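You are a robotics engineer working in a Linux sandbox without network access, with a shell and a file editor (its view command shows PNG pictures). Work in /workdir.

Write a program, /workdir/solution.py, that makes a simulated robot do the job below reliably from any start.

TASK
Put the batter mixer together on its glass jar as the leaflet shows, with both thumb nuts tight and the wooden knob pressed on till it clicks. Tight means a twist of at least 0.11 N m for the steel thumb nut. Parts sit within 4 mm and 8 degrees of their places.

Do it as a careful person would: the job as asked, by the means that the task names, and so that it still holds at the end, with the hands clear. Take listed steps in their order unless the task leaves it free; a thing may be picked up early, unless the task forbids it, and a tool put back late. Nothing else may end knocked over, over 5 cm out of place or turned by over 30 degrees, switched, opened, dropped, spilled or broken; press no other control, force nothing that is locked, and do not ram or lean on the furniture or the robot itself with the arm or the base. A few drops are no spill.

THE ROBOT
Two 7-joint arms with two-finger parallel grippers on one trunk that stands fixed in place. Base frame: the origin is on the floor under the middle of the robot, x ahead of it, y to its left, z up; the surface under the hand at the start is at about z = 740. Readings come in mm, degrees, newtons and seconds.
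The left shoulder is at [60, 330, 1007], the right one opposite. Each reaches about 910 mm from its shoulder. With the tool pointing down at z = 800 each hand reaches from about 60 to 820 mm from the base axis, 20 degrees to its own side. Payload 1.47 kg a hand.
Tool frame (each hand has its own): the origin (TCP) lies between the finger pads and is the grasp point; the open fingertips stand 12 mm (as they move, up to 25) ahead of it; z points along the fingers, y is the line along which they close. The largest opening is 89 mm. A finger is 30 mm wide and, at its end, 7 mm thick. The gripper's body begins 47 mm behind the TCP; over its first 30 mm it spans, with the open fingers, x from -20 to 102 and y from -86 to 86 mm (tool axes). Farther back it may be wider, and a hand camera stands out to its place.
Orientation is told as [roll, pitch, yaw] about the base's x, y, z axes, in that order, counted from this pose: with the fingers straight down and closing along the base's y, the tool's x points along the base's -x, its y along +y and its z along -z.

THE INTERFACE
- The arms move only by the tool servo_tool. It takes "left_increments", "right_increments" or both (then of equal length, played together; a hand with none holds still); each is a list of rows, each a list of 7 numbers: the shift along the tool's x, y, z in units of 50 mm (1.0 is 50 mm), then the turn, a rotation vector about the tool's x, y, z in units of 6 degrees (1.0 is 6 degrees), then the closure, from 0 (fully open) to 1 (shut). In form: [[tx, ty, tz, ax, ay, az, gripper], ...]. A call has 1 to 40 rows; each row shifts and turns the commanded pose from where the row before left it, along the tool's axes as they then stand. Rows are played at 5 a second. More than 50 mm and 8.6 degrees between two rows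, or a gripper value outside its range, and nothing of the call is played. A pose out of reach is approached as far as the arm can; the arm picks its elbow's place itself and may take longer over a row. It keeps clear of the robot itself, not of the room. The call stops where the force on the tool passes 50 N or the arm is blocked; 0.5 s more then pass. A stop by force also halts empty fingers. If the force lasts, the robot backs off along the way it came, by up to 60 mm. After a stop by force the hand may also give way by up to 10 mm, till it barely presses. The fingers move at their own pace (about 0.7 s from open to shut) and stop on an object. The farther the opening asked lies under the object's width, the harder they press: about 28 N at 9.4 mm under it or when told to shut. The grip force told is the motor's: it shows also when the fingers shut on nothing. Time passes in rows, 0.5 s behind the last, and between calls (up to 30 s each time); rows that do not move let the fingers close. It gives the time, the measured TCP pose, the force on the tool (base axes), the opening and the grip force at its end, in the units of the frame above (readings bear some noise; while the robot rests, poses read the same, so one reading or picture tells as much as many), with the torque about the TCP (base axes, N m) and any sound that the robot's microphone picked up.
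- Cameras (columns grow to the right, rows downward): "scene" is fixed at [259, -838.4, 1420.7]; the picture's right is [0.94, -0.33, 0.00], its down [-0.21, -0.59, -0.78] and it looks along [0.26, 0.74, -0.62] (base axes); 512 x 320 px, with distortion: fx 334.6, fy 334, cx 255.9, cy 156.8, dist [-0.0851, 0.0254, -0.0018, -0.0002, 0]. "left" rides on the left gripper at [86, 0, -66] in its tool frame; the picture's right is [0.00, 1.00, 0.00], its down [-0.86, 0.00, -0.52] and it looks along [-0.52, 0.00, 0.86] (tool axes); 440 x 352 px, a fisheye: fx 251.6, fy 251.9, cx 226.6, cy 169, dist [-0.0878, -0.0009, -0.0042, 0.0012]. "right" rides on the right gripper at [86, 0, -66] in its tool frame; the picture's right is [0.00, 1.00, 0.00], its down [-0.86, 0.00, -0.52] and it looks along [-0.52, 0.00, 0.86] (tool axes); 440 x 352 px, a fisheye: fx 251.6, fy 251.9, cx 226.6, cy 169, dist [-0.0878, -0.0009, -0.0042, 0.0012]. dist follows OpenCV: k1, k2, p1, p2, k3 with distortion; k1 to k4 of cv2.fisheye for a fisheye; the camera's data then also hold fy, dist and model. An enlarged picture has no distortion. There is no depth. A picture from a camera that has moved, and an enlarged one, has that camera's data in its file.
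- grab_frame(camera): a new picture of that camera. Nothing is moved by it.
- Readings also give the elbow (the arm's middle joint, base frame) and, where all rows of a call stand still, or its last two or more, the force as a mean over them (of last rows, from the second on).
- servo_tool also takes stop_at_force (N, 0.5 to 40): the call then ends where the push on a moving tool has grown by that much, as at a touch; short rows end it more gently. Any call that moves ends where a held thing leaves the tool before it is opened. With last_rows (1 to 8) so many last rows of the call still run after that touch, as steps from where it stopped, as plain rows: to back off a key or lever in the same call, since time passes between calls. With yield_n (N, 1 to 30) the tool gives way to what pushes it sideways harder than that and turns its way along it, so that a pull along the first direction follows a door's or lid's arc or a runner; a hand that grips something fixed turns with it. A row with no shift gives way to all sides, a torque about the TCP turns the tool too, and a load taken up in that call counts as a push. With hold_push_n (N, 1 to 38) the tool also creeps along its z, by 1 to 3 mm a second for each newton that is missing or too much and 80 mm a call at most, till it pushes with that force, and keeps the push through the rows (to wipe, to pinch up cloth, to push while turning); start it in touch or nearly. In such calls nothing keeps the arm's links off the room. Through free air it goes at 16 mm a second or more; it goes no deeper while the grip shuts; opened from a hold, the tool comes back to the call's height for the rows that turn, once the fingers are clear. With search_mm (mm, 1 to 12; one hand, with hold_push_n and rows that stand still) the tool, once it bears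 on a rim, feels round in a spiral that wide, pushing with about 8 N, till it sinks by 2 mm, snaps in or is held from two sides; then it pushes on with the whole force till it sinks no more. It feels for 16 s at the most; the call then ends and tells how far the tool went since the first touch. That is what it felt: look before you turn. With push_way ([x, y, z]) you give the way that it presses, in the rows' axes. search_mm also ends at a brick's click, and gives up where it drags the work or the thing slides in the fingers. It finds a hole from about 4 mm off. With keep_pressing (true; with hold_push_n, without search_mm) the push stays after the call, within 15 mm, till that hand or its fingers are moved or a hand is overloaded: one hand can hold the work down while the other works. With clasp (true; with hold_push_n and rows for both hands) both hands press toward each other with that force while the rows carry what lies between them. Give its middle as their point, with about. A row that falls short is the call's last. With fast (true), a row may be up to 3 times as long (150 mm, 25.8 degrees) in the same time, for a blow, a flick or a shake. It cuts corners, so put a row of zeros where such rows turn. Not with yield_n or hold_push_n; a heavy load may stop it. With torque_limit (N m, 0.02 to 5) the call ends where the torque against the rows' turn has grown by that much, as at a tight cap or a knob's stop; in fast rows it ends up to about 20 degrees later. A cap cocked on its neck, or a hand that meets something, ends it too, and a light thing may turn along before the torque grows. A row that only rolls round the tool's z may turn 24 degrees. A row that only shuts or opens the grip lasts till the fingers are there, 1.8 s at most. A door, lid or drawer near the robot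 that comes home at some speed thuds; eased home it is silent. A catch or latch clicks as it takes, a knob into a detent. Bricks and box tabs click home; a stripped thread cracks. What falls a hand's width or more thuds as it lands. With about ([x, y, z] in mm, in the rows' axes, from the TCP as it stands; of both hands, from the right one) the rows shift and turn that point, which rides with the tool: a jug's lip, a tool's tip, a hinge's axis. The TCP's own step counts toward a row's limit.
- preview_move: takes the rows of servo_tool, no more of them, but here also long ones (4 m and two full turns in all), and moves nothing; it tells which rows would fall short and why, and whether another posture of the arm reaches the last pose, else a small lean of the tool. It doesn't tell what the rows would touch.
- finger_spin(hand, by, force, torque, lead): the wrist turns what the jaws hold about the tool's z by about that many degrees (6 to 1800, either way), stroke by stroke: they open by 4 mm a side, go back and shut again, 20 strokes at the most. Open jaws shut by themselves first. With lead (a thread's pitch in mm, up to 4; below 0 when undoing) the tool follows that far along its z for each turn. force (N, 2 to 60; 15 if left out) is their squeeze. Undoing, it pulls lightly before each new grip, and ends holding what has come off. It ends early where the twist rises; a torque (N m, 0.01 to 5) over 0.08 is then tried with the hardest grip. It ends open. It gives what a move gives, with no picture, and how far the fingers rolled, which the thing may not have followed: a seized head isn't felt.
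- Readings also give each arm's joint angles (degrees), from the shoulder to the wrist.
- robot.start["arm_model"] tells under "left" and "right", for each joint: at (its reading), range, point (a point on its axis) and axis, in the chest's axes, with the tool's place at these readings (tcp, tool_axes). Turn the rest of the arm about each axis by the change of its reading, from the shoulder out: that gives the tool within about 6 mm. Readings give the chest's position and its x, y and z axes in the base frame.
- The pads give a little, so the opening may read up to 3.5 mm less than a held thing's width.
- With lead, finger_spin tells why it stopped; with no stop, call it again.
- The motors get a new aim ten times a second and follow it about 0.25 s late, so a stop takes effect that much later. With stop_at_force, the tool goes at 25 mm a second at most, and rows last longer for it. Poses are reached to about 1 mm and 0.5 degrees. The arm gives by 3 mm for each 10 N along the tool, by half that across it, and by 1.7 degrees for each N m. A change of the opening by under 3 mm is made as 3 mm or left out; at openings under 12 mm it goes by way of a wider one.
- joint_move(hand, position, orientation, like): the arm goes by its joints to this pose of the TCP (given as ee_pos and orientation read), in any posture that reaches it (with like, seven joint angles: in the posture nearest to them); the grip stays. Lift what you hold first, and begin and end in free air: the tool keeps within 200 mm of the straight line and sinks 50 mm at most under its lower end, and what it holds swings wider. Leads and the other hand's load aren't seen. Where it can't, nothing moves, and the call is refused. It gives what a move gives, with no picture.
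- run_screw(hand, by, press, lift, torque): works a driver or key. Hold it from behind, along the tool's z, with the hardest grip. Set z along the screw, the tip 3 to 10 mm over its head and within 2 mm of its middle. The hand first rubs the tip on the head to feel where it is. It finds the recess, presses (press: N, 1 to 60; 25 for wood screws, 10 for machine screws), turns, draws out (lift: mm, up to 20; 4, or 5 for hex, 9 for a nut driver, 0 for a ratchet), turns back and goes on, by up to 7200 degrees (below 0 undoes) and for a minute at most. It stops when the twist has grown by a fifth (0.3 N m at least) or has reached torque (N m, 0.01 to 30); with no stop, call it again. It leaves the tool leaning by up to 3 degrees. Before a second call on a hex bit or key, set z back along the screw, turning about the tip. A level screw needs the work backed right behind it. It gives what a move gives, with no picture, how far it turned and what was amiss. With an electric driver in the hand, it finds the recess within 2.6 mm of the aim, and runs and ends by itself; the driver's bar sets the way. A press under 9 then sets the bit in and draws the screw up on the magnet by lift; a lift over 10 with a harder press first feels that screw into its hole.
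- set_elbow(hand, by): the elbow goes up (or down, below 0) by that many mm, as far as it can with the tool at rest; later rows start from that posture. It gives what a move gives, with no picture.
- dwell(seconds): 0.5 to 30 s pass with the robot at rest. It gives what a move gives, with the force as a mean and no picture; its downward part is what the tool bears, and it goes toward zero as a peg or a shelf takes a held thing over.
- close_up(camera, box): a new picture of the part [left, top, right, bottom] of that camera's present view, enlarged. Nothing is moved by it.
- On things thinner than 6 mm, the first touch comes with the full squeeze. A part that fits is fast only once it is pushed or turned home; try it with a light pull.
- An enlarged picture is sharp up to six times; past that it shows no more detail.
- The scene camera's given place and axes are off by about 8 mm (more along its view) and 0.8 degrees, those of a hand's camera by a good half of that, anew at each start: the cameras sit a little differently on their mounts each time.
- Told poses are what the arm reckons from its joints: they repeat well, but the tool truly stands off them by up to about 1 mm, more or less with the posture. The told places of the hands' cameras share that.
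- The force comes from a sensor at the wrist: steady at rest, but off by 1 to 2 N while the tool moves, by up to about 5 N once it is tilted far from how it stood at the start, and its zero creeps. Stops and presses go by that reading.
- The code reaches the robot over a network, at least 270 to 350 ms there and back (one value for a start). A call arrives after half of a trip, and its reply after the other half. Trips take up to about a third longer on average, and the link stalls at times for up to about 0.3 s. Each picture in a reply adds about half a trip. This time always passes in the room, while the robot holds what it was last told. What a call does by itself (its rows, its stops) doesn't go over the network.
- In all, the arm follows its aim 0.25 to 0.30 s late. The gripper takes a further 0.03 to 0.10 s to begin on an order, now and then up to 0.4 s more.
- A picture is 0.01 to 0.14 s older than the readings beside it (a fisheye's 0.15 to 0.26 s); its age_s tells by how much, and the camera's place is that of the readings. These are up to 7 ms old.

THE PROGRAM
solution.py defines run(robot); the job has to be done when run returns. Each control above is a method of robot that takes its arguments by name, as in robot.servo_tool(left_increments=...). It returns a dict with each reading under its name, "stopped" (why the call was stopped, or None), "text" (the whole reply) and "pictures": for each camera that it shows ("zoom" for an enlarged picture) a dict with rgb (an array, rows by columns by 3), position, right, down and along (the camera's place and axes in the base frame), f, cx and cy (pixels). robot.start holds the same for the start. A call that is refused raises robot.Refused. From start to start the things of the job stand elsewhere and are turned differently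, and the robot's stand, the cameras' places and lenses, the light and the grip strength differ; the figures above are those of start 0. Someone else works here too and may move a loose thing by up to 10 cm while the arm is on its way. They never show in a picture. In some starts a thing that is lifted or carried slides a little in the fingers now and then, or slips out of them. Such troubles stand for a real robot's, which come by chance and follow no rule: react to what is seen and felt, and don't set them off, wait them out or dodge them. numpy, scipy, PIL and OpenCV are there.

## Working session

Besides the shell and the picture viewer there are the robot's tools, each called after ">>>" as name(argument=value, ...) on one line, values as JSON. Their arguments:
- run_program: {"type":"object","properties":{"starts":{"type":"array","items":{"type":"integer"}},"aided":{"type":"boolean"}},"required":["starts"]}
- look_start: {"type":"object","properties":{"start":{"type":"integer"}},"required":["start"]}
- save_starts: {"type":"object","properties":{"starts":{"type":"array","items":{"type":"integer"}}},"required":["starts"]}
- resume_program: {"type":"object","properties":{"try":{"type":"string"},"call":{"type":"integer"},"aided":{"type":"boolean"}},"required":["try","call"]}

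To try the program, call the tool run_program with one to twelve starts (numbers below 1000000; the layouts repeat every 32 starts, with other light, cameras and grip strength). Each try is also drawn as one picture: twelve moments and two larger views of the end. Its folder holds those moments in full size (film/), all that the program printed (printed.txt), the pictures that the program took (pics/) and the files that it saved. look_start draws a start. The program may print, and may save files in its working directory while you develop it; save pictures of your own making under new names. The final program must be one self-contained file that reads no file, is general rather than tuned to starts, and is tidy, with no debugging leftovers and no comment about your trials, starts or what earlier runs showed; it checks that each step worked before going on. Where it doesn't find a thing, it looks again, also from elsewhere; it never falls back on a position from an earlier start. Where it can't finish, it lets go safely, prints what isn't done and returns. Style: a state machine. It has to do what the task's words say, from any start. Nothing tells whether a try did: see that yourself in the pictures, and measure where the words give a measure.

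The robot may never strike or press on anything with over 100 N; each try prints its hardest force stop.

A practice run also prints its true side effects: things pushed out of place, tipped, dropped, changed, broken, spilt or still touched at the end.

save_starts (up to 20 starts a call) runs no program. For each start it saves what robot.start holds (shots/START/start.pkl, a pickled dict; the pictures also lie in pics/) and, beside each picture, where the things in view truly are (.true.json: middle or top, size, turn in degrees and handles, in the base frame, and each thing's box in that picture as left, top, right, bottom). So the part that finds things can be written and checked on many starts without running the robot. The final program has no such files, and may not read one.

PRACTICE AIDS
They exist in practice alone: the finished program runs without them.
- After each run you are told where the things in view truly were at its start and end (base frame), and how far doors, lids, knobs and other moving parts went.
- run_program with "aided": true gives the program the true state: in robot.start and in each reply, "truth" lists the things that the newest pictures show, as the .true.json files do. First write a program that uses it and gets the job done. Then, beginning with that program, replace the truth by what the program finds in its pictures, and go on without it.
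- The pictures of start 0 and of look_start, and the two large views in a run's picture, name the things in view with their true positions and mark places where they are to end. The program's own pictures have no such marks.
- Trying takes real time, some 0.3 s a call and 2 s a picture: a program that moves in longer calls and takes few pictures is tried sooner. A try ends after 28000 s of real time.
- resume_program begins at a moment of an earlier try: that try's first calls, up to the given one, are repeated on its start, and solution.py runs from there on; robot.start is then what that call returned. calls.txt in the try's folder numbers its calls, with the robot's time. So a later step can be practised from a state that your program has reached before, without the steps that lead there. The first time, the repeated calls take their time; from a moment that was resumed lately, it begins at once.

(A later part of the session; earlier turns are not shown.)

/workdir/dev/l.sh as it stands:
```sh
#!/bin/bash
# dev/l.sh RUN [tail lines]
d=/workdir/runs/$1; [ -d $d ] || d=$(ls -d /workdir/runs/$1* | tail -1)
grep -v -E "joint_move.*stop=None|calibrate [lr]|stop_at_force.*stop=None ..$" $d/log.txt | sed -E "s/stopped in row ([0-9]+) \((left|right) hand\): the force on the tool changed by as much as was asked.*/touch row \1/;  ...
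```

>>> run_program(starts=[60,37,61,38,39,42,43,44])

```text
start 60: the program ran to its end; ended at 1923 s after 710 calls; force stops 0; side effects: none; picture: runs/041_start60/film.png
truly, at the start (base frame, mm): wire beater middle [370.0, -100.0, 771.0], turned 156.0 degrees; wire beater middle [538.0, 209.0, 771.0], turned -36.0 degrees; cream gear plate middle [358.0, 234.0, 775.0], turned 114.0 degrees; small brass gear middle [578.0, -142.0, 758.0], turned -170.0 degrees; small brass gear middle [632.0, -129.0, 758.0], turned -122.0 degrees; large red gear middle [616.0, -373.0, 779.0], turned 78.0 degrees; green bridge middle [520.0, -230.0, 764.0], turned -90.0 degrees; green crank middle [310.0, -231.0, 762.0], turned -106.0 degrees; steel thumb nut middle [405.0, -380.0, 759.0], turned 28.0 degrees; steel thumb nut middle [530.0, -448.0, 759.0], turned 66.0 degrees; wooden crank knob middle [483.0, -181.0, 764.0], turned -19.0 degrees; glass mixer jar middle [515.0, -30.0, 807.0], turned -90.0 degrees; oak parts board middle [495.0, -30.0, 754.0], turned -90.0 degrees
truly, at the end (base frame, mm): wire beater middle [501.0, -3.0, 823.0], turned 90.0 degrees; wire beater middle [500.0, -55.0, 823.0], turned 90.0 degrees; cream gear plate middle [517.0, -30.0, 879.0], turned -91.0 degrees; small brass gear middle [502.0, -3.0, 874.0], turned 88.0 degrees; small brass gear middle [500.0, -55.0, 874.0], turned -92.0 degrees; large red gear middle [527.0, -30.0, 895.0], turned 178.0 degrees; green bridge middle [527.0, -29.0, 885.0], turned -91.0 degrees; green crank middle [503.0, -29.0, 920.0], turned 178.0 degrees; steel thumb nut middle [528.0, 20.0, 896.0], turned 101.0 degrees; steel thumb nut middle [525.0, -80.0, 896.0], turned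 12.0 degrees; wooden crank knob middle [479.0, -28.0, 936.0], turned -31.0 degrees
beater 1: in place
beater 2: in place
plate: in place
brass gear 1: in place
brass gear 2: in place
red gear: in place
bridge: in place
thumb nut 1: in place
thumb nut 2: the plate is not where it was
thumb nut 2: in place
crank: in place
knob: in place
The mixer is put together.

start 37: the program ran to its end; ended at 1315 s after 543 calls; force stops 0; side effects: none; picture: runs/041_start37/film.png
truly, at the start (base frame, mm): wire beater middle [676.0, 221.0, 759.0], turned 164.0 degrees; wire beater middle [667.0, 296.0, 767.0], turned 98.0 degrees; cream gear plate middle [479.0, 246.0, 775.0], turned -56.0 degrees; small brass gear middle [677.0, -6.0, 746.0], turned -67.0 degrees; small brass gear middle [652.0, 113.0, 758.0], turned -97.0 degrees; large red gear middle [491.0, -373.0, 779.0], turned 54.0 degrees; green bridge middle [520.0, -180.0, 764.0], turned -90.0 degrees; green crank middle [675.0, -263.0, 764.0], turned 42.0 degrees; steel thumb nut middle [604.0, -267.0, 759.0], turned -121.0 degrees; steel thumb nut middle [607.0, -338.0, 759.0], turned 36.0 degrees; wooden crank knob middle [642.0, -87.0, 764.0], turned -60.0 degrees; glass mixer jar middle [515.0, 20.0, 807.0], turned -90.0 degrees; oak parts board middle [495.0, 20.0, 754.0], turned -90.0 degrees
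truly, at the end (base frame, mm): wire beater middle [499.0, -6.0, 823.0], turned 90.0 degrees; wire beater middle [499.0, 46.0, 823.0], turned 90.0 degrees; cream gear plate middle [515.0, 20.0, 879.0], turned -90.0 degrees; small brass gear middle [677.0, -6.0, 746.0], turned -67.0 degrees; small brass gear middle [499.0, 46.0, 874.0], turned -178.0 degrees; large red gear middle [491.0, -373.0, 779.0], turned 54.0 degrees; green bridge middle [520.0, -180.0, 764.0], turned -90.0 degrees; green crank middle [676.0, -263.0, 764.0], turned 42.0 degrees; steel thumb nut middle [604.0, -267.0, 759.0], turned -121.0 degrees; steel thumb nut middle [607.0, -338.0, 759.0], turned 36.0 degrees; wooden crank knob middle [642.0, -87.0, 764.0], turned -60.0 degrees; glass mixer jar middle [515.0, 20.0, 807.0], turned -90.0 degrees; oak parts board middle [495.0, 20.0, 754.0], turned -90.0 degrees; leaflet middle [852.0, 47.0, 873.0], turned -92.0 degrees
beater 1: in place
beater 2: in place
plate: the jar is not where it was
plate: the jar is not where it seemed to be
plate: the plate slipped out of the fingers
plate: the plate does not go on
plate: in place
brass gear 1: in place
brass gear 2: no grasp reaches the brass gear
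brass gear 2: no grasp reaches the brass gear
brass gear 2: no grasp reaches the brass gear
brass gear 2: no grasp reaches the brass gear
brass gear 2: no grasp reaches the brass gear
brass gear 2: no grasp reaches the brass gear
brass gear 2: no grasp reaches the brass gear
brass gear 2: no grasp reaches the brass gear
brass gear 2: no grasp reaches the brass gear
brass gear 2: no grasp reaches the brass gear

start 61: the program ran to its end; ended at 2073 s after 781 calls; force stops 0; side effects: none; picture: runs/041_start61/film.png
truly, at the start (base frame, mm): wire beater middle [637.0, -26.0, 767.0], turned 37.0 degrees; wire beater middle [667.0, 268.0, 760.0], turned 9.0 degrees; cream gear plate middle [468.0, 136.0, 775.0], turned -146.0 degrees; small brass gear middle [348.0, -140.0, 758.0], turned -5.0 degrees; small brass gear middle [454.0, -301.0, 758.0], turned -117.0 degrees; large red gear middle [542.0, -440.0, 779.0], turned 180.0 degrees; green bridge middle [520.0, -230.0, 764.0], turned -90.0 degrees; green crank middle [315.0, 10.0, 764.0], turned 22.0 degrees; steel thumb nut middle [411.0, -422.0, 759.0], turned 9.0 degrees; steel thumb nut middle [463.0, -391.0, 759.0], turned -126.0 degrees; wooden crank knob middle [661.0, -347.0, 764.0], turned -34.0 degrees; glass mixer jar middle [515.0, -30.0, 807.0], turned -90.0 degrees; oak parts board middle [495.0, -30.0, 754.0], turned -90.0 degrees
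truly, at the end (base frame, mm): wire beater middle [503.0, -56.0, 823.0], turned -88.0 degrees; wire beater middle [500.0, -4.0, 823.0], turned -178.0 degrees; cream gear plate middle [518.0, -29.0, 879.0], turned -84.0 degrees; small brass gear middle [505.0, -56.0, 874.0], turned 93.0 degrees; small brass gear middle [500.0, -5.0, 874.0], turned 3.0 degrees; large red gear middle [527.0, -29.0, 895.0], turned -85.0 degrees; green bridge middle [528.0, -29.0, 885.0], turned 96.0 degrees; green crank middle [504.0, -31.0, 920.0], turned -175.0 degrees; steel thumb nut middle [532.0, -78.0, 896.0], turned -11.0 degrees; steel thumb nut middle [522.0, 21.0, 896.0], turned 170.0 degrees; wooden crank knob middle [480.0, -33.0, 936.0], turned -30.0 degrees
beater 1: the beater slipped out of the fingers
beater 1: in place
beater 2: in place
plate: in place
brass gear 1: in place
brass gear 2: in place
red gear: in place
bridge: the plate is not where it was
bridge: in place
thumb nut 1: in place
thumb nut 2: the thumb nut is not where it seemed to be
thumb nut 2: in place
crank: in place
knob: in place
The mixer is put together.

start 38: the program ran to its end; ended at 2052 s after 747 calls; force stops 0; side effects: none; picture: runs/041_start38/film.png
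truly, at the start (base frame, mm): wire beater middle [383.0, 12.0, 771.0], turned 163.0 degrees; wire beater middle [585.0, 88.0, 771.0], turned -146.0 degrees; cream gear plate middle [477.0, 278.0, 775.0], turned 62.0 degrees; small brass gear middle [655.0, -91.0, 758.0], turned -154.0 degrees; small brass gear middle [582.0, -220.0, 758.0], turned 89.0 degrees; large red gear middle [634.0, -376.0, 779.0], turned 159.0 degrees; green bridge middle [520.0, -230.0, 764.0], turned -90.0 degrees; green crank middle [479.0, 93.0, 767.0], turned -145.0 degrees; steel thumb nut middle [619.0, -313.0, 759.0], turned 162.0 degrees; steel thumb nut middle [382.0, -315.0, 759.0], turned 51.0 degrees; wooden crank knob middle [333.0, -182.0, 763.0], turned -131.0 degrees; glass mixer jar middle [515.0, -30.0, 807.0], turned -90.0 degrees; oak parts board middle [495.0, -30.0, 754.0], turned -90.0 degrees
truly, at the end (base frame, mm): wire beater middle [499.0, -6.0, 823.0], turned 91.0 degrees; wire beater middle [502.0, -58.0, 823.0], turned -179.0 degrees; cream gear plate middle [517.0, -31.0, 879.0], turned -85.0 degrees; small brass gear middle [499.0, -7.0, 874.0], turned -177.0 degrees; small brass gear middle [504.0, -59.0, 874.0], turned 91.0 degrees; large red gear middle [526.0, -30.0, 895.0], turned -83.0 degrees; green bridge middle [527.0, -31.0, 885.0], turned -84.0 degrees; green crank middle [503.0, -33.0, 921.0], turned -173.0 degrees; steel thumb nut middle [521.0, 19.0, 896.0], turned -161.0 degrees; steel thumb nut middle [531.0, -80.0, 896.0], turned -41.0 degrees; wooden crank knob middle [480.0, -36.0, 937.0], turned -18.0 degrees
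beater 1: in place
beater 2: in place
plate: the plate slipped out of the fingers
plate: in place
brass gear 1: in place
brass gear 2: in place
red gear: in place
bridge: the plate is not where it was
bridge: in place
thumb nut 1: in place
thumb nut 2: in place
crank: in place
knob: in place
The mixer is put together.

start 39: the program ran to its end; ended at 2154 s after 770 calls; force stops 0; side effects: none; picture: runs/041_start39/film.png
truly, at the start (base frame, mm): wire beater middle [539.0, 330.0, 771.0], turned 28.0 degrees; wire beater middle [710.0, 403.0, 755.0], turned 168.0 degrees; cream gear plate middle [377.0, 218.0, 775.0], turned 169.0 degrees; small brass gear middle [326.0, -171.0, 758.0], turned -93.0 degrees; small brass gear middle [658.0, 159.0, 758.0], turned 51.0 degrees; large red gear middle [470.0, -285.0, 779.0], turned 100.0 degrees; green bridge middle [520.0, -130.0, 764.0], turned -90.0 degrees; green crank middle [353.0, 94.0, 767.0], turned -123.0 degrees; steel thumb nut middle [395.0, -254.0, 759.0], turned -164.0 degrees; steel thumb nut middle [396.0, -328.0, 759.0], turned -174.0 degrees; wooden crank knob middle [386.0, -70.0, 764.0], turned -145.0 degrees; glass mixer jar middle [515.0, 70.0, 807.0], turned -90.0 degrees; oak parts board middle [495.0, 70.0, 754.0], turned -90.0 degrees
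truly, at the end (base frame, mm): wire beater middle [502.0, 95.0, 823.0], turned -1.0 degrees; wire beater middle [501.0, 43.0, 823.0], turned -180.0 degrees; cream gear plate middle [518.0, 68.0, 879.0], turned -92.0 degrees; small brass gear middle [502.0, 43.0, 874.0], turned -91.0 degrees; small brass gear middle [502.0, 95.0, 874.0], turned -2.0 degrees; large red gear middle [527.0, 67.0, 895.0], turned 87.0 degrees; green bridge middle [527.0, 67.0, 885.0], turned -92.0 degrees; green crank middle [504.0, 69.0, 921.0], turned 177.0 degrees; steel thumb nut middle [525.0, 18.0, 896.0], turned 134.0 degrees; steel thumb nut middle [529.0, 118.0, 896.0], turned -167.0 degrees; wooden crank knob middle [480.0, 70.0, 937.0], turned -21.0 degrees
beater 1: in place
beater 2: in place
plate: in place
brass gear 1: in place
brass gear 2: the plate is not where it was
brass gear 2: in place
red gear: the red gear has shifted
red gear: in place
bridge: in place
thumb nut 1: in place
thumb nut 2: in place
crank: in place
knob: in place
The mixer is put together.

start 42: the program ran to its end; ended at 2547 s after 957 calls; force stops 0; side effects: none; picture: runs/041_start42/film.png
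truly, at the start (base frame, mm): wire beater middle [481.0, 220.0, 771.0], turned -109.0 degrees; wire beater middle [650.0, 328.0, 771.0], turned -132.0 degrees; cream gear plate middle [497.0, 351.0, 775.0], turned -18.0 degrees; small brass gear middle [440.0, -63.0, 758.0], turned 18.0 degrees; small brass gear middle [677.0, 159.0, 758.0], turned 35.0 degrees; large red gear middle [649.0, -345.0, 779.0], turned -68.0 degrees; green bridge middle [620.0, -130.0, 764.0], turned -90.0 degrees; green crank middle [561.0, -63.0, 767.0], turned -91.0 degrees; steel thumb nut middle [587.0, -246.0, 759.0], turned -172.0 degrees; steel thumb nut middle [473.0, -265.0, 759.0], turned -28.0 degrees; wooden crank knob middle [571.0, -129.0, 764.0], turned -32.0 degrees; glass mixer jar middle [615.0, 70.0, 807.0], turned -90.0 degrees; oak parts board middle [595.0, 70.0, 754.0], turned -90.0 degrees
truly, at the end (base frame, mm): wire beater middle [601.0, 44.0, 823.0], turned 0.0 degrees; wire beater middle [601.0, 96.0, 823.0], turned 92.0 degrees; cream gear plate middle [618.0, 70.0, 879.0], turned -90.0 degrees; small brass gear middle [601.0, 44.0, 874.0], turned -90.0 degrees; small brass gear middle [602.0, 96.0, 874.0], turned -180.0 degrees; large red gear middle [627.0, 70.0, 895.0], turned 0.0 degrees; green bridge middle [627.0, 70.0, 885.0], turned 90.0 degrees; green crank middle [604.0, 70.0, 920.0], turned 180.0 degrees; steel thumb nut middle [627.0, 20.0, 896.0], turned -166.0 degrees; steel thumb nut middle [627.0, 120.0, 896.0], turned -170.0 degrees; wooden crank knob middle [580.0, 70.0, 936.0], turned 3.0 degrees
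beater 1: the jaws did not get hold of the beater
beater 1: in place
beater 2: the beater slipped out of the fingers
beater 2: the jar is not where it was
beater 2: in place
plate: in place
brass gear 1: in place
brass gear 2: the brass gear is not where it seemed to be
brass gear 2: the brass gear slipped out of the fingers
brass gear 2: in place
red gear: in place
bridge: in place
thumb nut 1: in place
thumb nut 2: in place
crank: in place
knob: the knob slipped out of the fingers
knob: in place
The mixer is put together.

start 43: the program ran to its end; ended at 1824 s after 718 calls; force stops 0; side effects: none; picture: runs/041_start43/film.png
truly, at the start (base frame, mm): wire beater middle [724.0, -42.0, 767.0], turned 104.0 degrees; wire beater middle [758.0, 240.0, 767.0], turned 87.0 degrees; cream gear plate middle [594.0, 260.0, 775.0], turned 35.0 degrees; small brass gear middle [575.0, 98.0, 758.0], turned 50.0 degrees; small brass gear middle [689.0, 71.0, 758.0], turned -164.0 degrees; large red gear middle [435.0, -355.0, 779.0], turned 104.0 degrees; green bridge middle [620.0, -230.0, 764.0], turned -90.0 degrees; green crank middle [508.0, -254.0, 767.0], turned 76.0 degrees; steel thumb nut middle [670.0, -405.0, 759.0], turned 85.0 degrees; steel thumb nut middle [612.0, -396.0, 759.0], turned 106.0 degrees; wooden crank knob middle [579.0, -298.0, 764.0], turned 14.0 degrees; glass mixer jar middle [615.0, -30.0, 807.0], turned -90.0 degrees; oak parts board middle [595.0, -30.0, 754.0], turned -90.0 degrees
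truly, at the end (base frame, mm): wire beater middle [599.0, -56.0, 823.0], turned 1.0 degrees; wire beater middle [599.0, -4.0, 823.0], turned 90.0 degrees; cream gear plate middle [615.0, -30.0, 879.0], turned -90.0 degrees; small brass gear middle [599.0, -5.0, 874.0], turned -179.0 degrees; small brass gear middle [642.0, -838.0, 751.0], turned 137.0 degrees; large red gear middle [435.0, -355.0, 779.0], turned 104.0 degrees; green bridge middle [620.0, -230.0, 764.0], turned -90.0 degrees; green crank middle [508.0, -254.0, 767.0], turned 76.0 degrees; steel thumb nut middle [670.0, -405.0, 759.0], turned 85.0 degrees; steel thumb nut middle [612.0, -396.0, 759.0], turned 106.0 degrees; wooden crank knob middle [579.0, -298.0, 764.0], turned 14.0 degrees; oak parts board middle [595.0, -30.0, 754.0], turned -90.0 degrees; glass mixer jar middle [615.0, -30.0, 807.0], turned -90.0 degrees
beater 1: in place
beater 2: no grasp reaches the beater
beater 2: no grasp reaches the beater
beater 2: no grasp reaches the beater
beater 2: no grasp reaches the beater
beater 2: the beater has shifted
beater 2: the beater does not sit in the jaws as it should
beater 2: in place
plate: in place
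brass gear 1: the place of the brass gear does not show well
brass gear 1: the place of the brass gear does not show well
brass gear 1: in place
brass gear 2: the plate is not where it was
brass gear 2: the brass gear slipped out of the fingers
brass gear 2: the brass gear is not where it seemed to be
brass gear 2: the brass gear is not where it seemed to be
brass gear 2: the brass gear is not where it seemed to be
brass gear 2: the brass gear is not where it seemed to be

start 44: the program ran to its end; ended at 2770 s after 1077 calls; force stops 0; side effects: none; picture: runs/041_start44/film.png
truly, at the start (base frame, mm): wire beater middle [726.0, 149.0, 773.0], turned -147.0 degrees; wire beater middle [618.0, 253.0, 771.0], turned -40.0 degrees; cream gear plate middle [461.0, 155.0, 775.0], turned -180.0 degrees; small brass gear middle [413.0, -51.0, 751.0], turned -166.0 degrees; small brass gear middle [670.0, -100.0, 758.0], turned 103.0 degrees; large red gear middle [700.0, -373.0, 779.0], turned 73.0 degrees; green bridge middle [620.0, -180.0, 764.0], turned -90.0 degrees; green crank middle [480.0, -22.0, 767.0], turned -165.0 degrees; steel thumb nut middle [634.0, -368.0, 759.0], turned 66.0 degrees; steel thumb nut middle [528.0, -255.0, 759.0], turned 103.0 degrees; wooden crank knob middle [412.0, -120.0, 756.0], turned -180.0 degrees; glass mixer jar middle [615.0, 20.0, 807.0], turned -90.0 degrees; oak parts board middle [595.0, 20.0, 754.0], turned -90.0 degrees
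truly, at the end (base frame, mm): wire beater middle [601.0, -7.0, 823.0], turned 92.0 degrees; wire beater middle [598.0, 45.0, 823.0], turned 2.0 degrees; cream gear plate middle [616.0, 19.0, 879.0], turned -85.0 degrees; small brass gear middle [597.0, 44.0, 874.0], turned 93.0 degrees; small brass gear middle [602.0, -8.0, 874.0], turned -88.0 degrees; large red gear middle [625.0, 20.0, 895.0], turned 95.0 degrees; green bridge middle [546.0, 67.0, 756.0], turned 46.0 degrees; green crank middle [480.0, -22.0, 767.0], turned -165.0 degrees; steel thumb nut middle [634.0, -368.0, 759.0], turned 66.0 degrees; steel thumb nut middle [528.0, -255.0, 759.0], turned 103.0 degrees; wooden crank knob middle [497.0, -116.0, 764.0], turned 43.0 degrees; glass mixer jar middle [615.0, 20.0, 807.0], turned -90.0 degrees; oak parts board middle [595.0, 20.0, 754.0], turned -90.0 degrees; leaflet middle [905.0, 83.0, 873.0], turned -87.0 degrees
beater 1: in place
beater 2: in place
plate: in place
brass gear 1: the brass gear slipped out of the fingers
brass gear 1: the place of the brass gear does not show well
brass gear 1: in place
brass gear 2: the plate is not where it was
brass gear 2: the place of the brass gear does not show well
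brass gear 2: the place of the brass gear does not show well
brass gear 2: the brass gear does not sit right
brass gear 2: the brass gear does not sit right
brass gear 2: the brass gear does not sit right
brass gear 2: in place
red gear: the red gear does not sit right
red gear: in place
bridge: the bridge slipped out of the fingers
bridge: no grasp reaches the bridge
bridge: no grasp reaches the bridge
bridge: no grasp reaches the bridge
bridge: no grasp reaches the bridge
```

```bash
cd /workdir; dev/l.sh 041_start37 600 230 | grep -n -v " off " | sed -n '/plate: choose/,$p' | cut -c1-260 | head -120
```

```text
78:== #208 t=553 real=999 plate: choose
79:== #208 t=553 real=999 plate: find
80: fit47 identify l plate a=0.76 core [479.14 245.99 763.87] tilt 0.0 yaw -55.8
81:== #216 t=574 real=1022 plate: plan
82: plan left cost 1.5 gcost 1.1 tilt 0 side -56 pitch 0 g [0. 9. 33.] room 30.0 open 11 4.4s
83:== #216 t=574 real=1026 plate: pick
84: fit48 take l plate a=0.66 core [479.25 245.88 763.87] tilt 0.2 yaw -55.8 d [0.11 -0.11 -0.01] r [0.15 -0.03 -0.01]
85: fit49 held l plate a=0.60 core [479.51 246.26 808.87] d [0.28 0.07 -0.01] r [-0.23 0.3 -0.04]
86:== #226 t=596 real=1055 plate: fit
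87: FAKE SHIFT [49.65 51.78 0. ]
89: fit50 inspect l jar a=0.07 core [563.82 73.66 761.87] tilt 0.3 yaw -65.1 d [-1.61 0.44 -1.93] r [0.07 0.18 5.58]
90: fit51 inspect l jar a=0.08 core [554.05 76.57 766.88] tilt 0.2 yaw -43.1
91:!! ['fit', 'inspect'] the jar is not where it was
92:== #235 t=608 real=1080 plate: survey
94: stock rails 519,-180; red gear 490,-372; bridge 520,-180; crank 674,-263; brass gear 655,-275; brass gear 676,-254; thumb nut 607,-270; thumb nut 607,-340; knob 644,-85; stand 606,276; stand 607,189; jar 679,64; beater 655,83; be
95:== #266 t=665 real=1199 plate: choose
96:== #266 t=665 real=1199 plate: fit
98: fit52 inspect l jar a=0.04 core [682.45 61.47 766.3 ] tilt 0.2 yaw -75.5 d [3.52 2.42 2.52] r [-0. 0.12 -4.78]
99: fit53 inspect l jar a=0.07 core [690.31 65.75 760.06] tilt 0.1 yaw -90.1
100:!! ['fit', 'inspect', 'refute'] the jar is not where it seemed to be
101:== #275 t=704 real=1269 plate: survey
102: #294 left {} pos [452.4 358.6 1084.6] F [-0.6 0.2 0.2] M [-0.02 -0.06 -0.03] gap 0.0 stop=stopped in row 20 (left hand): the held thing left the tool; the commanded pose is now the measured one ['heard: thud']
103:!! ['survey', 'use', 'go', 'go', '<genexpr>', '<genexpr>', 'leg', 'line', 'line', 'call'] the plate slipped out of the fingers
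104:== #294 t=743 real=1336 plate: survey
105: stock rails 519,-180; plate 471,318; red gear 490,-372; bridge 520,-180; crank 671,-263; brass gear 655,111; brass gear 672,-6; thumb nut 604,-267; thumb nut 607,-339; knob 644,-86; stand 605,275; stand 605,190; jar 512,14; beate
106:== #326 t=794 real=1421 plate: choose
107:== #326 t=794 real=1421 plate: find
108: fit54 identify l plate a=0.74 core [471.12 317.9 763.86] tilt 0.1 yaw -9.2
109:== #334 t=836 real=1457 plate: plan
110: plan left cost 3.2 gcost 1.1 tilt 0 side -54 pitch 0 g [0. 9. 33.] room 30.0 open 11 9.3s
111:== #334 t=836 real=1466 plate: pick
112: fit55 take l plate a=0.72 core [471.09 317.77 763.73] tilt 0.1 yaw -9.2 d [-0.02 -0.13 -0.12] r [0.1 0.01 -0.06]
113: fit56 held l plate a=0.66 core [471.65 317.55 808.54] d [-0. 0.01 0.13] r [-0.06 0.05 0.24]
114:== #344 t=861 real=1486 plate: fit
116: fit57 inspect l jar a=0.19 core [511.37 16.4 763.69] tilt 0.3 yaw -74.2 d [-2.47 0.2 -0.11] r [0.16 0.24 -3.48]
117: fit58 inspect l jar a=0.43 core [514.93 20.46 764.09] tilt 0.4 yaw -96.8
118: fit59 locate l beater a=0.35 core [500.47 47.12 823.13] tilt 1.8 yaw -1.6 d [-1.6 -1.28 0.04] r [1.06 -1.46 4.6 ]
119: fit60 locate l beater a=0.26 core [498.51 -3.99 822.25] tilt 2.5 yaw 83.5 d [-0.25 -2.54 -0.84] r [2.48 0.07 0.82]
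120: fit61 held l plate a=0.62 core [515.79 19.97 907.75] d [0.07 -0.02 -0. ] r [0.02 -0.1 -0.12]
121: #360 left {saf: 5} pos [525.1 19.8 900.6] F [-0.1 0.3 0.3] M [-0.03 0.03 -0.02] gap 10.0 stop=touch row 10
122: #362 left {saf: 5} pos [525.8 20.6 900.3] F [-0.4 0.4 0.6] M [-0.01 -0.01 -0.01] gap 10.0 stop=touch row 5
123: #364 left {saf: 5} pos [524.9 20.8 900.4] F [-0.1 0.2 0.4] M [-0.05 0.03 -0.01] gap 10.0 stop=touch row 6
124: #366 left {saf: 5} pos [524.3 20.5 900.3] F [-0.7 0.3 0.3] M [-0.04 -0.05 -0.01] gap 10.0 stop=touch row 6
125: #368 left {saf: 5} pos [523.1 20.3 900. ] F [0. 0.2 0.5] M [-0.02 0.06 0. ] gap 10.0 stop=touch row 5
126: #370 left {saf: 5} pos [524.3 19.8 900.2] F [-0.1 0.3 -0.7] M [-0.01 0.02 -0.01] gap 10.0 stop=touch row 6
127: #372 left {saf: 5} pos [525. 19.5 900.3] F [-0.5 0.1 0.1] M [0.04 -0.02 -0.02] gap 10.0 stop=touch row 6
128: #374 left {saf: 5} pos [525.8 20.4 902.4] F [0. 0.6 -0.9] M [-0.06 0.02 -0.02] gap 10.0 stop=touch row 4
129: #376 left {saf: 5} pos [525.1 21.6 902.9] F [-0.4 0.5 0.3] M [-0.09 -0.02 -0.01] gap 10.0 stop=touch row 5
130: #378 left {saf: 5} pos [524.5 21.4 902.7] F [-0.3 0.1 -1. ] M [-0.04 -0.08 -0.02] gap 10.0 stop=touch row 6
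131: #380 left {saf: 5} pos [523.1 20.9 902.3] F [0. 0.2 0.1] M [0.03 -0.02 -0.03] gap 10.0 stop=touch row 5
132: #382 left {saf: 5} pos [522.7 19.6 902.2] F [-0.2 0. -1.1] M [0.01 -0.03 -0.01] gap 10.0 stop=touch row 6
133: #384 left {saf: 5} pos [524.3 18.9 901.1] F [-0.1 0.1 0.3] M [-0.04 -0.02 -0.02] gap 10.0 stop=touch row 6
134: #386 left {saf: 5} pos [524.7 18.7 901.2] F [-0.1 0.3 -0.2] M [-0.01 -0.04 -0.01] gap 10.0 stop=touch row 6
136: #388 left {saf: 5} pos [526. 19.4 901.9] F [-0.7 0.1 -1. ] M [0.01 -0.09 -0.02] gap 10.0 stop=touch row 5
137:!! ['fit'] the plate does not go on
138:== #389 t=950 real=1609 plate: choose
139:== #389 t=950 real=1609 plate: fit
140: fit62 inspect l jar a=0.54 core [515.06 20.03 763.98] tilt 0.1 yaw -90.2 d [0.41 0.18 -0.11] r [0.19 0.1 6.6 ]
141: fit63 locate l beater a=0.43 core [501.48 46.11 823.69] tilt 2.0 yaw 1.2 d [2.28 -0.21 0.71] r [0.21 1.94 -3.76]
142: fit64 locate l beater a=0.55 core [496.86 -4.57 823.42] tilt 2.7 yaw 89.7 d [1.32 2.12 0.44] r [-2.36 1.35 -0.29]
143: fit65 held l plate a=0.62 core [513.56 16.98 906.24] d [1.22 -0.05 2.36] r [0.17 3.75 0.97]
144: #405 left {saf: 5} pos [524.3 20.5 900.7] F [-0.3 0.2 0.8] M [-0.01 0.01 -0.03] gap 10.0 stop=touch row 11
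145:== #409 t=988 real=1660 plate: check
146: fit66 inspect l plate a=0.68 core [515.26 19.56 868.14] tilt 0.1 yaw -90.0 d [0.21 -0.11 0.38] r [0.07 0.41 0.16]
147:== #414 t=995 real=1667 brass gear 1: choose
148:== #414 t=995 real=1667 brass gear 1: find
149: fit67 identify l brass gear a=0.80 core [652.24 112.92 758.12] tilt 0.5 yaw 82.8
150:== #418 t=1002 real=1676 brass gear 1: plan
151: plan left cost 5.6 gcost 2.9 tilt 1 side -12 pitch 0 g [0. 0. 26.88] room 25.2 open 11 5.9s
152:== #418 t=1002 real=1682 brass gear 1: pick
153: fit68 take l brass gear a=0.82 core [652.08 112.97 757.84] tilt 0.4 yaw 82.9 d [-0.15 0.05 -0.27] r [-0.25 -0.15 0.1 ]
154: fit69 held l brass gear a=0.74 core [651.97 112.5 803.49] d [-0.08 0.05 0.17] r [-0.02 -0.33 0.28]
155:== #428 t=1028 real=1700 brass gear 1: fit
156: fit70 inspect l plate a=0.65 core [515.24 19.67 868.1 ] tilt 0.1 yaw -90.0 d [-0.12 -0.02 -0.04] r [-0.14 -0.04 0.03]
157: fit71 locate l beater a=0.49 core [498.78 46.01 823.29] tilt 0.1 yaw 1.8 d [-0.09 -0.54 -0.04] r [0.11 -0.02 0.35]
158: fit72 held l brass gear a=0.67 core [498.53 45.6 902.68] d [-0.28 0.06 0.13] r [-0.01 0.59 -0.08]
160:== #445 t=1063 real=1735 brass gear 1: check
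161: fit73 inspect l plate a=0.68 core [515.35 19.55 868.25] tilt 0.1 yaw -90.1 d [0.12 0.1 0.15] r [0.16 0.08 -0.12]
162: fit74 locate l brass gear a=0.75 core [499.03 45.95 874.15] tilt 0.3 yaw 1.6 d [0.15 0.14 -0.32] r [0.25 0.07 0.12]
163:== #452 t=1070 real=1743 brass gear 2: choose
164:== #452 t=1070 real=1743 brass gear 2: find
166: fit75 identify r brass gear a=0.77 core [676.36 -5.78 745.88] tilt 0.5 yaw 113.0
167:== #461 t=1098 real=1769 brass gear 2: plan
168: plan none 0.5s
169: plan none 0.6s
170:!! ['plan'] no grasp reaches the brass gear
171:== #461 t=1098 real=1770 brass gear 2: choose
172:== #461 t=1098 real=1770 brass gear 2: find
173: fit76 identify r brass gear a=0.76 core [676.28 -5.75 745.76] tilt 0.5 yaw 113.0
174:== #470 t=1123 real=1791 brass gear 2: plan
175: plan none 0.2s
176: plan none 0.4s
177:!! ['plan'] no grasp reaches the brass gear
178:== #470 t=1123 real=1791 brass gear 2: choose
179:== #470 t=1123 real=1791 brass gear 2: find
180: fit77 identify r brass gear a=0.74 core [676.15 -5.53 745.06] tilt 0.1 yaw 112.9
181:== #474 t=1133 real=1802 brass gear 2: plan
182: plan none 0.2s
183: plan none 0.2s
184:!! ['plan'] no grasp reaches the brass gear
185:== #474 t=1133 real=1802 brass gear 2: choose
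186:== #474 t=1133 real=1802 brass gear 2: find
187: fit78 identify r brass gear a=0.74 core [676.11 -5.92 745.46] tilt 0.3 yaw 113.0
188:== #483 t=1156 real=1822 brass gear 2: plan
189: plan none 0.2s
190: plan none 0.2s
191:!! ['plan'] no grasp reaches the brass gear
192:== #483 t=1156 real=1823 brass gear 2: choose
193:== #483 t=1156 real=1823 brass gear 2: find
194: fit79 identify r brass gear a=0.75 core [675.92 -5.89 745.35] tilt 0.2 yaw 113.0
195:== #492 t=1179 real=1844 brass gear 2: plan
196: plan none 0.5s
197: plan none 0.5s
198:!! ['plan'] no grasp reaches the brass gear
199:== #492 t=1179 real=1845 brass gear 2: choose
200:== #492 t=1179 real=1845 brass gear 2: find
201: fit80 identify r brass gear a=0.73 core [676.15 -5.82 745.32] tilt 0.2 yaw 113.0
202:== #500 t=1202 real=1871 brass gear 2: plan
203: plan none 0.4s
204: plan none 0.5s
```

```bash
cd /workdir; grep stock runs/041_start37/log.txt | sed -E 's/.*(board)/\1/'; cat /tmp/why.py; cat /tmp/pl.py | head -30; ls runs/041_start37/state | grep plan
```

```text
board [494.15  22.   752.  ] leaf [758.47  57.44 740.05]
board [496.    20.58 751.99] leaf [757.8   56.57 739.84]
board [496.    20.58 751.99] leaf [757.8   56.57 739.84]
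board [496.    20.58 751.99] leaf [757.8   56.57 739.84]
exec(open('/workdir/dev/load.py').read())
for run,st in [a.split(':') for a in sys.argv[1:]]:
    job=loadstate(run,st);w=job.world;th=job.part
    print('---',run,st,'core',th.core,'axis',th.T[:3,2],'board',w.board[:3,3],'%.2f'%bearing(w.board[:3,0]),'inside %.1f'%w.inside_board(th.core),'leaf',w.sheet[0],w.sheet[47])
    print('   near',[(t.kind.name,t.core.round(),t.doubt) for t in w.things() if t is not th and norm(t.core-th.core)<160])
    obs=Obstacles(w,None,th);C=collections.Counter()
    for h in holds(th.kind.name):
      for g in h.usable(th.T,w,False):
        T=th.T@g.T
        sl=[a.chain.slack(T) for a in job.arms]
        if max(sl)<LEAST_SLACK: C['reach',int(round(max(sl),-1))]+=1;continue
        gap=g.width+5
        room=min(obs.from_hand(T@pose([0,0,-b]),gap) for b in (0,22,45))
        if room<.3:
            loc=apply(inv(T),obs.points);d=hand(gap).distance(loc)-obs.doubt;p=obs.points[d.argmin()]
            who='sheet' if d.argmin()<len(w.sheet) else min([t for t in w.things() if t is not th],key=lambda t:np.linalg.norm(t.cloud-p,axis=1).min()).kind.name
            C['room',who]+=1;continue
        if obs.under_hand(T,gap)<1.2: C['under']+=1;continue
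        if hand(gap).distance(apply(inv(g.T),th.kind.cloud)).min()<1.5: C['self']+=1;continue
        C[tuple('slack' if a.chain.slack(T)<LEAST_SLACK else 'effort' if a.effort(obs,T)==np.inf else 'approach' if a.posture(T@pose([0,0,-45])) is None else 'OK' for a in job.arms)]+=1
    print('   ',dict(C))
exec(open('/workdir/dev/load.py').read())
for run,st in [a.split(':') for a in sys.argv[1:]]:
    job=loadstate(run,st);w=job.world
    D=pickle.load(open(f'{rundir(run)}/survey1.pkl','rb'));V={t:mkview(*v) for t,v in D.items()}
    for v in V.values(): v.camera=v.told@{a.name:a for a in job.arms}[v.name].correction
    S=Survey(V,740.);w.board=S.board(w.built['jar'].core);w.set_leaflet(S.leaflet(w.board));part=job.part
    for i in range(2):
      try:
        t=time.time();job.part=part;job.plan();T=job.part.T@job.grasp.T
        print(run,st,job.arm.name,job.onward.__name__,'w',job.grasp.width,'cost %.1f'%job.grasp.cost,'tilt %.0f'%angle(T[:3,2],-Z),'g',job.grasp.T[:3,3],'cam',job.grasp.T[2,0].round(2),'room %.1f'%Obstacles(job.world,None,job.part).from_hand(T,job.opening),'%.1fs'%(time.time()-t));break
      except Trouble as e: print(run,st,e)
148_plan.pkl
216_plan.pkl
334_plan.pkl
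418_plan.pkl
461_plan.pkl
470_plan.pkl
474_plan.pkl
483_plan.pkl
492_plan.pkl
500_plan.pkl
509_plan.pkl
518_plan.pkl
526_plan.pkl
534_plan.pkl
542_plan.pkl
90_plan.pkl
```

```bash
cd /workdir; export OMP_NUM_THREADS=1; python3 /tmp/why.py 041_start37:461_plan 041_start37:470_plan; grep -E "brass gear (1|2): plan" -A2 runs/035_start5/log.txt | head; grep stock runs/035_start5/log.txt | sed -E 's/.*(board)/\1/'; ls runs/041_start44/state | grep plan | tr '\n' ' ';  ls runs/041_start43/state | grep plan | tr '\n' ' '
```

```text
--- 041_start37 461_plan core [676.36  -5.78 745.88] axis [ 0.   -0.01  1.  ] board [496.    20.58 751.99] -0.09 inside -10.4 leaf [ 749.41 -157.73  738.73] [765.84 261.94 740.91]
   near [('knob', array([644., -86., 764.]), 6.0)]
    {('reach', -140): 2, ('reach', -130): 2, ('room', 'jar'): 6, ('reach', -80): 4, ('reach', -20): 4, ('room', 'sheet'): 1, 'under': 1}
--- 041_start37 470_plan core [676.28  -5.75 745.76] axis [ 0.   -0.01  1.  ] board [496.    20.58 751.99] -0.09 inside -10.3 leaf [ 749.41 -157.73  738.73] [765.84 261.94 740.91]
   near [('knob', array([644., -86., 764.]), 6.0)]
    {('reach', -140): 2, ('reach', -130): 2, ('room', 'jar'): 6, ('reach', -80): 4, ('reach', -20): 2, ('room', 'sheet'): 1, 'under': 1}
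== #281 t=733 real=1093 brass gear 1: plan
  plan right cost 7.8 gcost 4.2 tilt 15 side -8 pitch 15 g [-3.04 -5.09 30.24] room 9.4 open 11 3.9s
== #281 t=733 real=1097 brass gear 1: pick
--
== #314 t=808 real=1184 brass gear 1: plan
  plan left cost 5.6 gcost 2.9 tilt 0 side -34 pitch 0 g [ 0.    0.   26.88] room 30.0 open 11 3.8s
== #314 t=808 real=1188 brass gear 1: pick
--
== #352 t=893 real=1297 brass gear 2: plan
  plan left cost 6.0 gcost 4.2 tilt 1 side -89 pitch 0 g [-5.95 -0.8  28.88] room 30.0 open 11 3.5s
board [494.54  22.78 752.  ] leaf [755.37  79.72 739.96]
board [494.8   19.52 751.99] leaf [757.6   55.63 740.1 ]
1053_plan.pkl 1059_plan.pkl 1064_plan.pkl 1070_plan.pkl 1076_plan.pkl 109_plan.pkl 168_plan.pkl 225_plan.pkl 294_plan.pkl 324_plan.pkl 346_plan.pkl 371_plan.pkl 399_plan.pkl 420_plan.pkl 451_plan.pkl 475_plan.pkl 501_plan.pkl 529_plan.pkl 556_plan.pkl 582_plan.pkl 636_plan.pkl 679_plan.pkl 700_plan.pkl 723_plan.pkl 752_plan.pkl 850_plan.pkl 85_plan.pkl 876_plan.pkl 926_plan.pkl 969_plan.pkl 995_plan.pkl 139_plan.pkl 143_plan.pkl 147_plan.pkl 151_plan.pkl 155_plan.pkl 186_plan.pkl 208_plan.pkl 272_plan.pkl 313_plan.pkl 360_plan.pkl 386_plan.pkl 436_plan.pkl 466_plan.pkl 85_plan.pkl 
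```

```bash
cd /workdir; cat src/42_hand.py src/40_kin.py
```

```text
# ---------------------------------------------------------------- the hand's own shape

FULL_GAP, PAD_HALF = 88.8, 15


def tip_length(gap):
    """How far the fingertips stand ahead of the TCP."""
    return float(np.interp(gap, [0, 8, 22, 36, 53, 71, 89], [24.2, 25, 25, 24.4, 22.4, 18.3, 12.3]))


class Hand:
    """One half of the hand as boxes in the tool frame, with the jaws at some gap."""

    def __init__(self, gap):
        h, t = gap / 2, tip_length(gap - 12)
        boxes = np.array([
            (-15, 15, h, h + 7, t - 7, t), (-15, 15, h, h + 14, t - 40, t - 7), (-15, 15, h, h + 22, t - 55, t - 38),
            (-16, 16, -1, min(h + 52, 88), -80, t - 52), (-24, 24, -1, 55, -77, -45), (-41, 41, -1, 55, -160, -74),
            (-59, -28, -1, 21, -120, -64), (66, 116, -1, 21, -104, -51), (30, 85, -1, 15, -125, -76),
            (-50, 50, -1, 50, -270, -160)], float)
        self.low, self.high = boxes[:, ::2], boxes[:, 1::2]
        grid = np.array(list(itertools.product(np.linspace(0, 1, 5), (0, 1), (0, 0.5, 1))))
        half = (self.low[:, None] + grid * (self.high - self.low)[:, None]).reshape(-1, 3)
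        self.points = np.vstack([half, half * [1, -1, 1]])

    def distance(self, points):
        """Distance from the hand of each of some points in the tool frame."""
        folded = np.column_stack([points[:, 0], np.abs(points[:, 1]), points[:, 2]])[:, None]
        outside = np.maximum(np.maximum(self.low - folded, folded - self.high), 0)
        return np.sqrt((outside ** 2).sum(2).min(1))


@functools.cache
def whole_hand(gap):
    return Hand(gap)


def hand(gap):
    return whole_hand(round(gap))


def fingertips(gap):
    """Points on the end faces of the fingers."""
    return [[x, side * (gap / 2 + y), tip_length(gap)] for x in range(-PAD_HALF, PAD_HALF + 1, 5)
            for side in (-1, 1) for y in (0, 7)]


@functools.cache
def finger_shape():
    return Shape(50).solid([square(1, z) * [2 * PAD_HALF + 2, 18, 1] + [0, 9, 0] for z in (-70, 0.7)])


def finger_screens(tool, gap):
    return [(finger_shape(), tool @ pose(R=turn(Z, side)) @ pose([0, gap / 2 + 0.6, tip_length(gap)]))
            for side in (0, 180)]


# ---------------------------------------------------------------- kinematics

def balls(start, end, radius, count):
    """A rod as so many rows of (x, y, z, radius)."""
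    return np.column_stack([np.linspace(start, end, count), np.full(count, radius)])


def clearance(points, rods):
    """Least distance from some rods' balls to some points, or to other balls."""
    return float(((cdist(points[:, :3], rods[:, :3]) - rods[:, 3]).min(1) - points[:, 3:].sum(1)).min(initial=np.inf))


class Chain:
    """Forward and inverse kinematics of one arm, from the robot's own description."""

    def __init__(self, model, chest):
        self.at = np.array(model["at"])
        self.low, self.high = np.array(model["range"]).T
        self.points = apply(chest, model["point"])
        self.axes = unit(np.array(model["axis"]) @ chest[:3, :3].T)
        self.tool = chest @ pose(model["tcp"], frame(model["tool_axes"][2], model["tool_axes"][0]))
        self.shoulder = self.points[1]
        self.span = norm(self.points[3] - self.shoulder) + norm(self.points[4] - self.points[3])
        self.wrist = apply(inv(self.tool), self.points[5])
        self.column = balls(self.shoulder - 270 * Z, self.shoulder, 110, 5)

    def forward(self, q):
        """Tool pose, and the joints' points and axes."""
        R, p = np.eye(3), np.zeros(3)
        points, axes = np.empty((7, 3)), np.empty((7, 3))
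        for i, change in enumerate(np.radians(q - self.at)):
            points[i], axes[i] = R @ self.points[i] + p, R @ self.axes[i]
            R = R @ cv2.Rodrigues(self.axes[i] * change)[0]
            p = points[i] - R @ self.points[i]
        return pose(p, R) @ self.tool, points, axes

    def links(self, q):
        """The upper arm, and the forearm with the wrist, as balls with the room that the robot keeps round them."""
        elbow, wrist, _, flange = self.forward(q)[1][3:]
        return balls(self.shoulder, elbow, 110, 5), np.vstack([balls(elbow, wrist, 70, 8), balls(wrist, flange, 55, 3)])

    def strain(self, q):
        """How awkward a posture is, and the slope of that."""
        easy = np.array([20, 10, 0, 95, 0, 75, 0])
        weight = np.array([0.3, 0.3, 0.8, 0.3, 0.3, 0.3, 0.1]) / 90 ** 2
        over = np.maximum(q - self.high + 35, 0) - np.maximum(self.low + 35 - q, 0)
        cost = weight @ (q - easy) ** 2 + over @ over / 25 ** 2
        return cost, 2 * weight * (q - easy) + 2 * over / 25 ** 2

    def slack(self, T):
        """How much farther the arm could stretch at a pose of the tool."""
        x, y, z = apply(inv(T), self.shoulder)
        return self.span - np.hypot(np.hypot(x, y) - norm(self.wrist[:2]), z - self.wrist[2])

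    def descend(self, T, q, relax=True):
        """Posture for T found from q, or None. With relax the elbow is eased on the way."""
        q = np.array(q, float)
        for step in range(60):
            now, points, axes = self.forward(q)
            error = np.r_[(T[:3, 3] - now[:3, 3]) / 300,
                          cv2.Rodrigues(T[:3, :3] @ now[:3, :3].T)[0].ravel()]
            J = np.vstack([np.cross(axes, now[:3, 3] - points).T / 300, axes.T])
            back = J.T @ np.linalg.inv(J @ J.T + (1e-4 + 0.02 * min(error @ error, 1)) * np.eye(6))
            dq = np.degrees(back @ error)
            if relax and step < 40:
                dq -= np.clip((np.eye(7) - back @ J) @ self.strain(q)[1] * 1500, -6, 6)
            if norm(error) < 1e-3 and np.abs(dq).max() < 0.3:
                return q
            q = np.clip(q + dq * min(1, 25 / np.abs(dq).max()), self.low + 4, self.high - 4)
        return None

    def postures(self, T):
        """Postures that reach T with the elbow up."""
        wrist = T[:3, 3] - 200 * T[:3, 2] - self.shoulder
        swing = bearing(wrist) * self.axes[0, 2]
        found = []
        for roll, bend in ((0, 75), (70, 75), (-70, 75), (0, -40)):
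            q = np.array([swing, 15, 0, 95, roll, bend, 0], float)
            now = self.forward(q)
            spin = bearing(now[0][:3, :3].T @ T[:3, 0]) * np.sign(now[2][6] @ now[0][:3, 2])
            for q[6] in {np.clip(spin, -160, 160), np.clip(spin - 360 * np.sign(spin), -160, 160)}:
                if abs(wrap(q[6] - spin)) < 60:
                    end = self.descend(T, q)
                    if end is not None and all(np.abs(end - f).max() > 15 for f in found):
                        found.append(end)
        return [q for q in found if self.forward(q)[1][3, 2] > self.shoulder[2] + 20]
```

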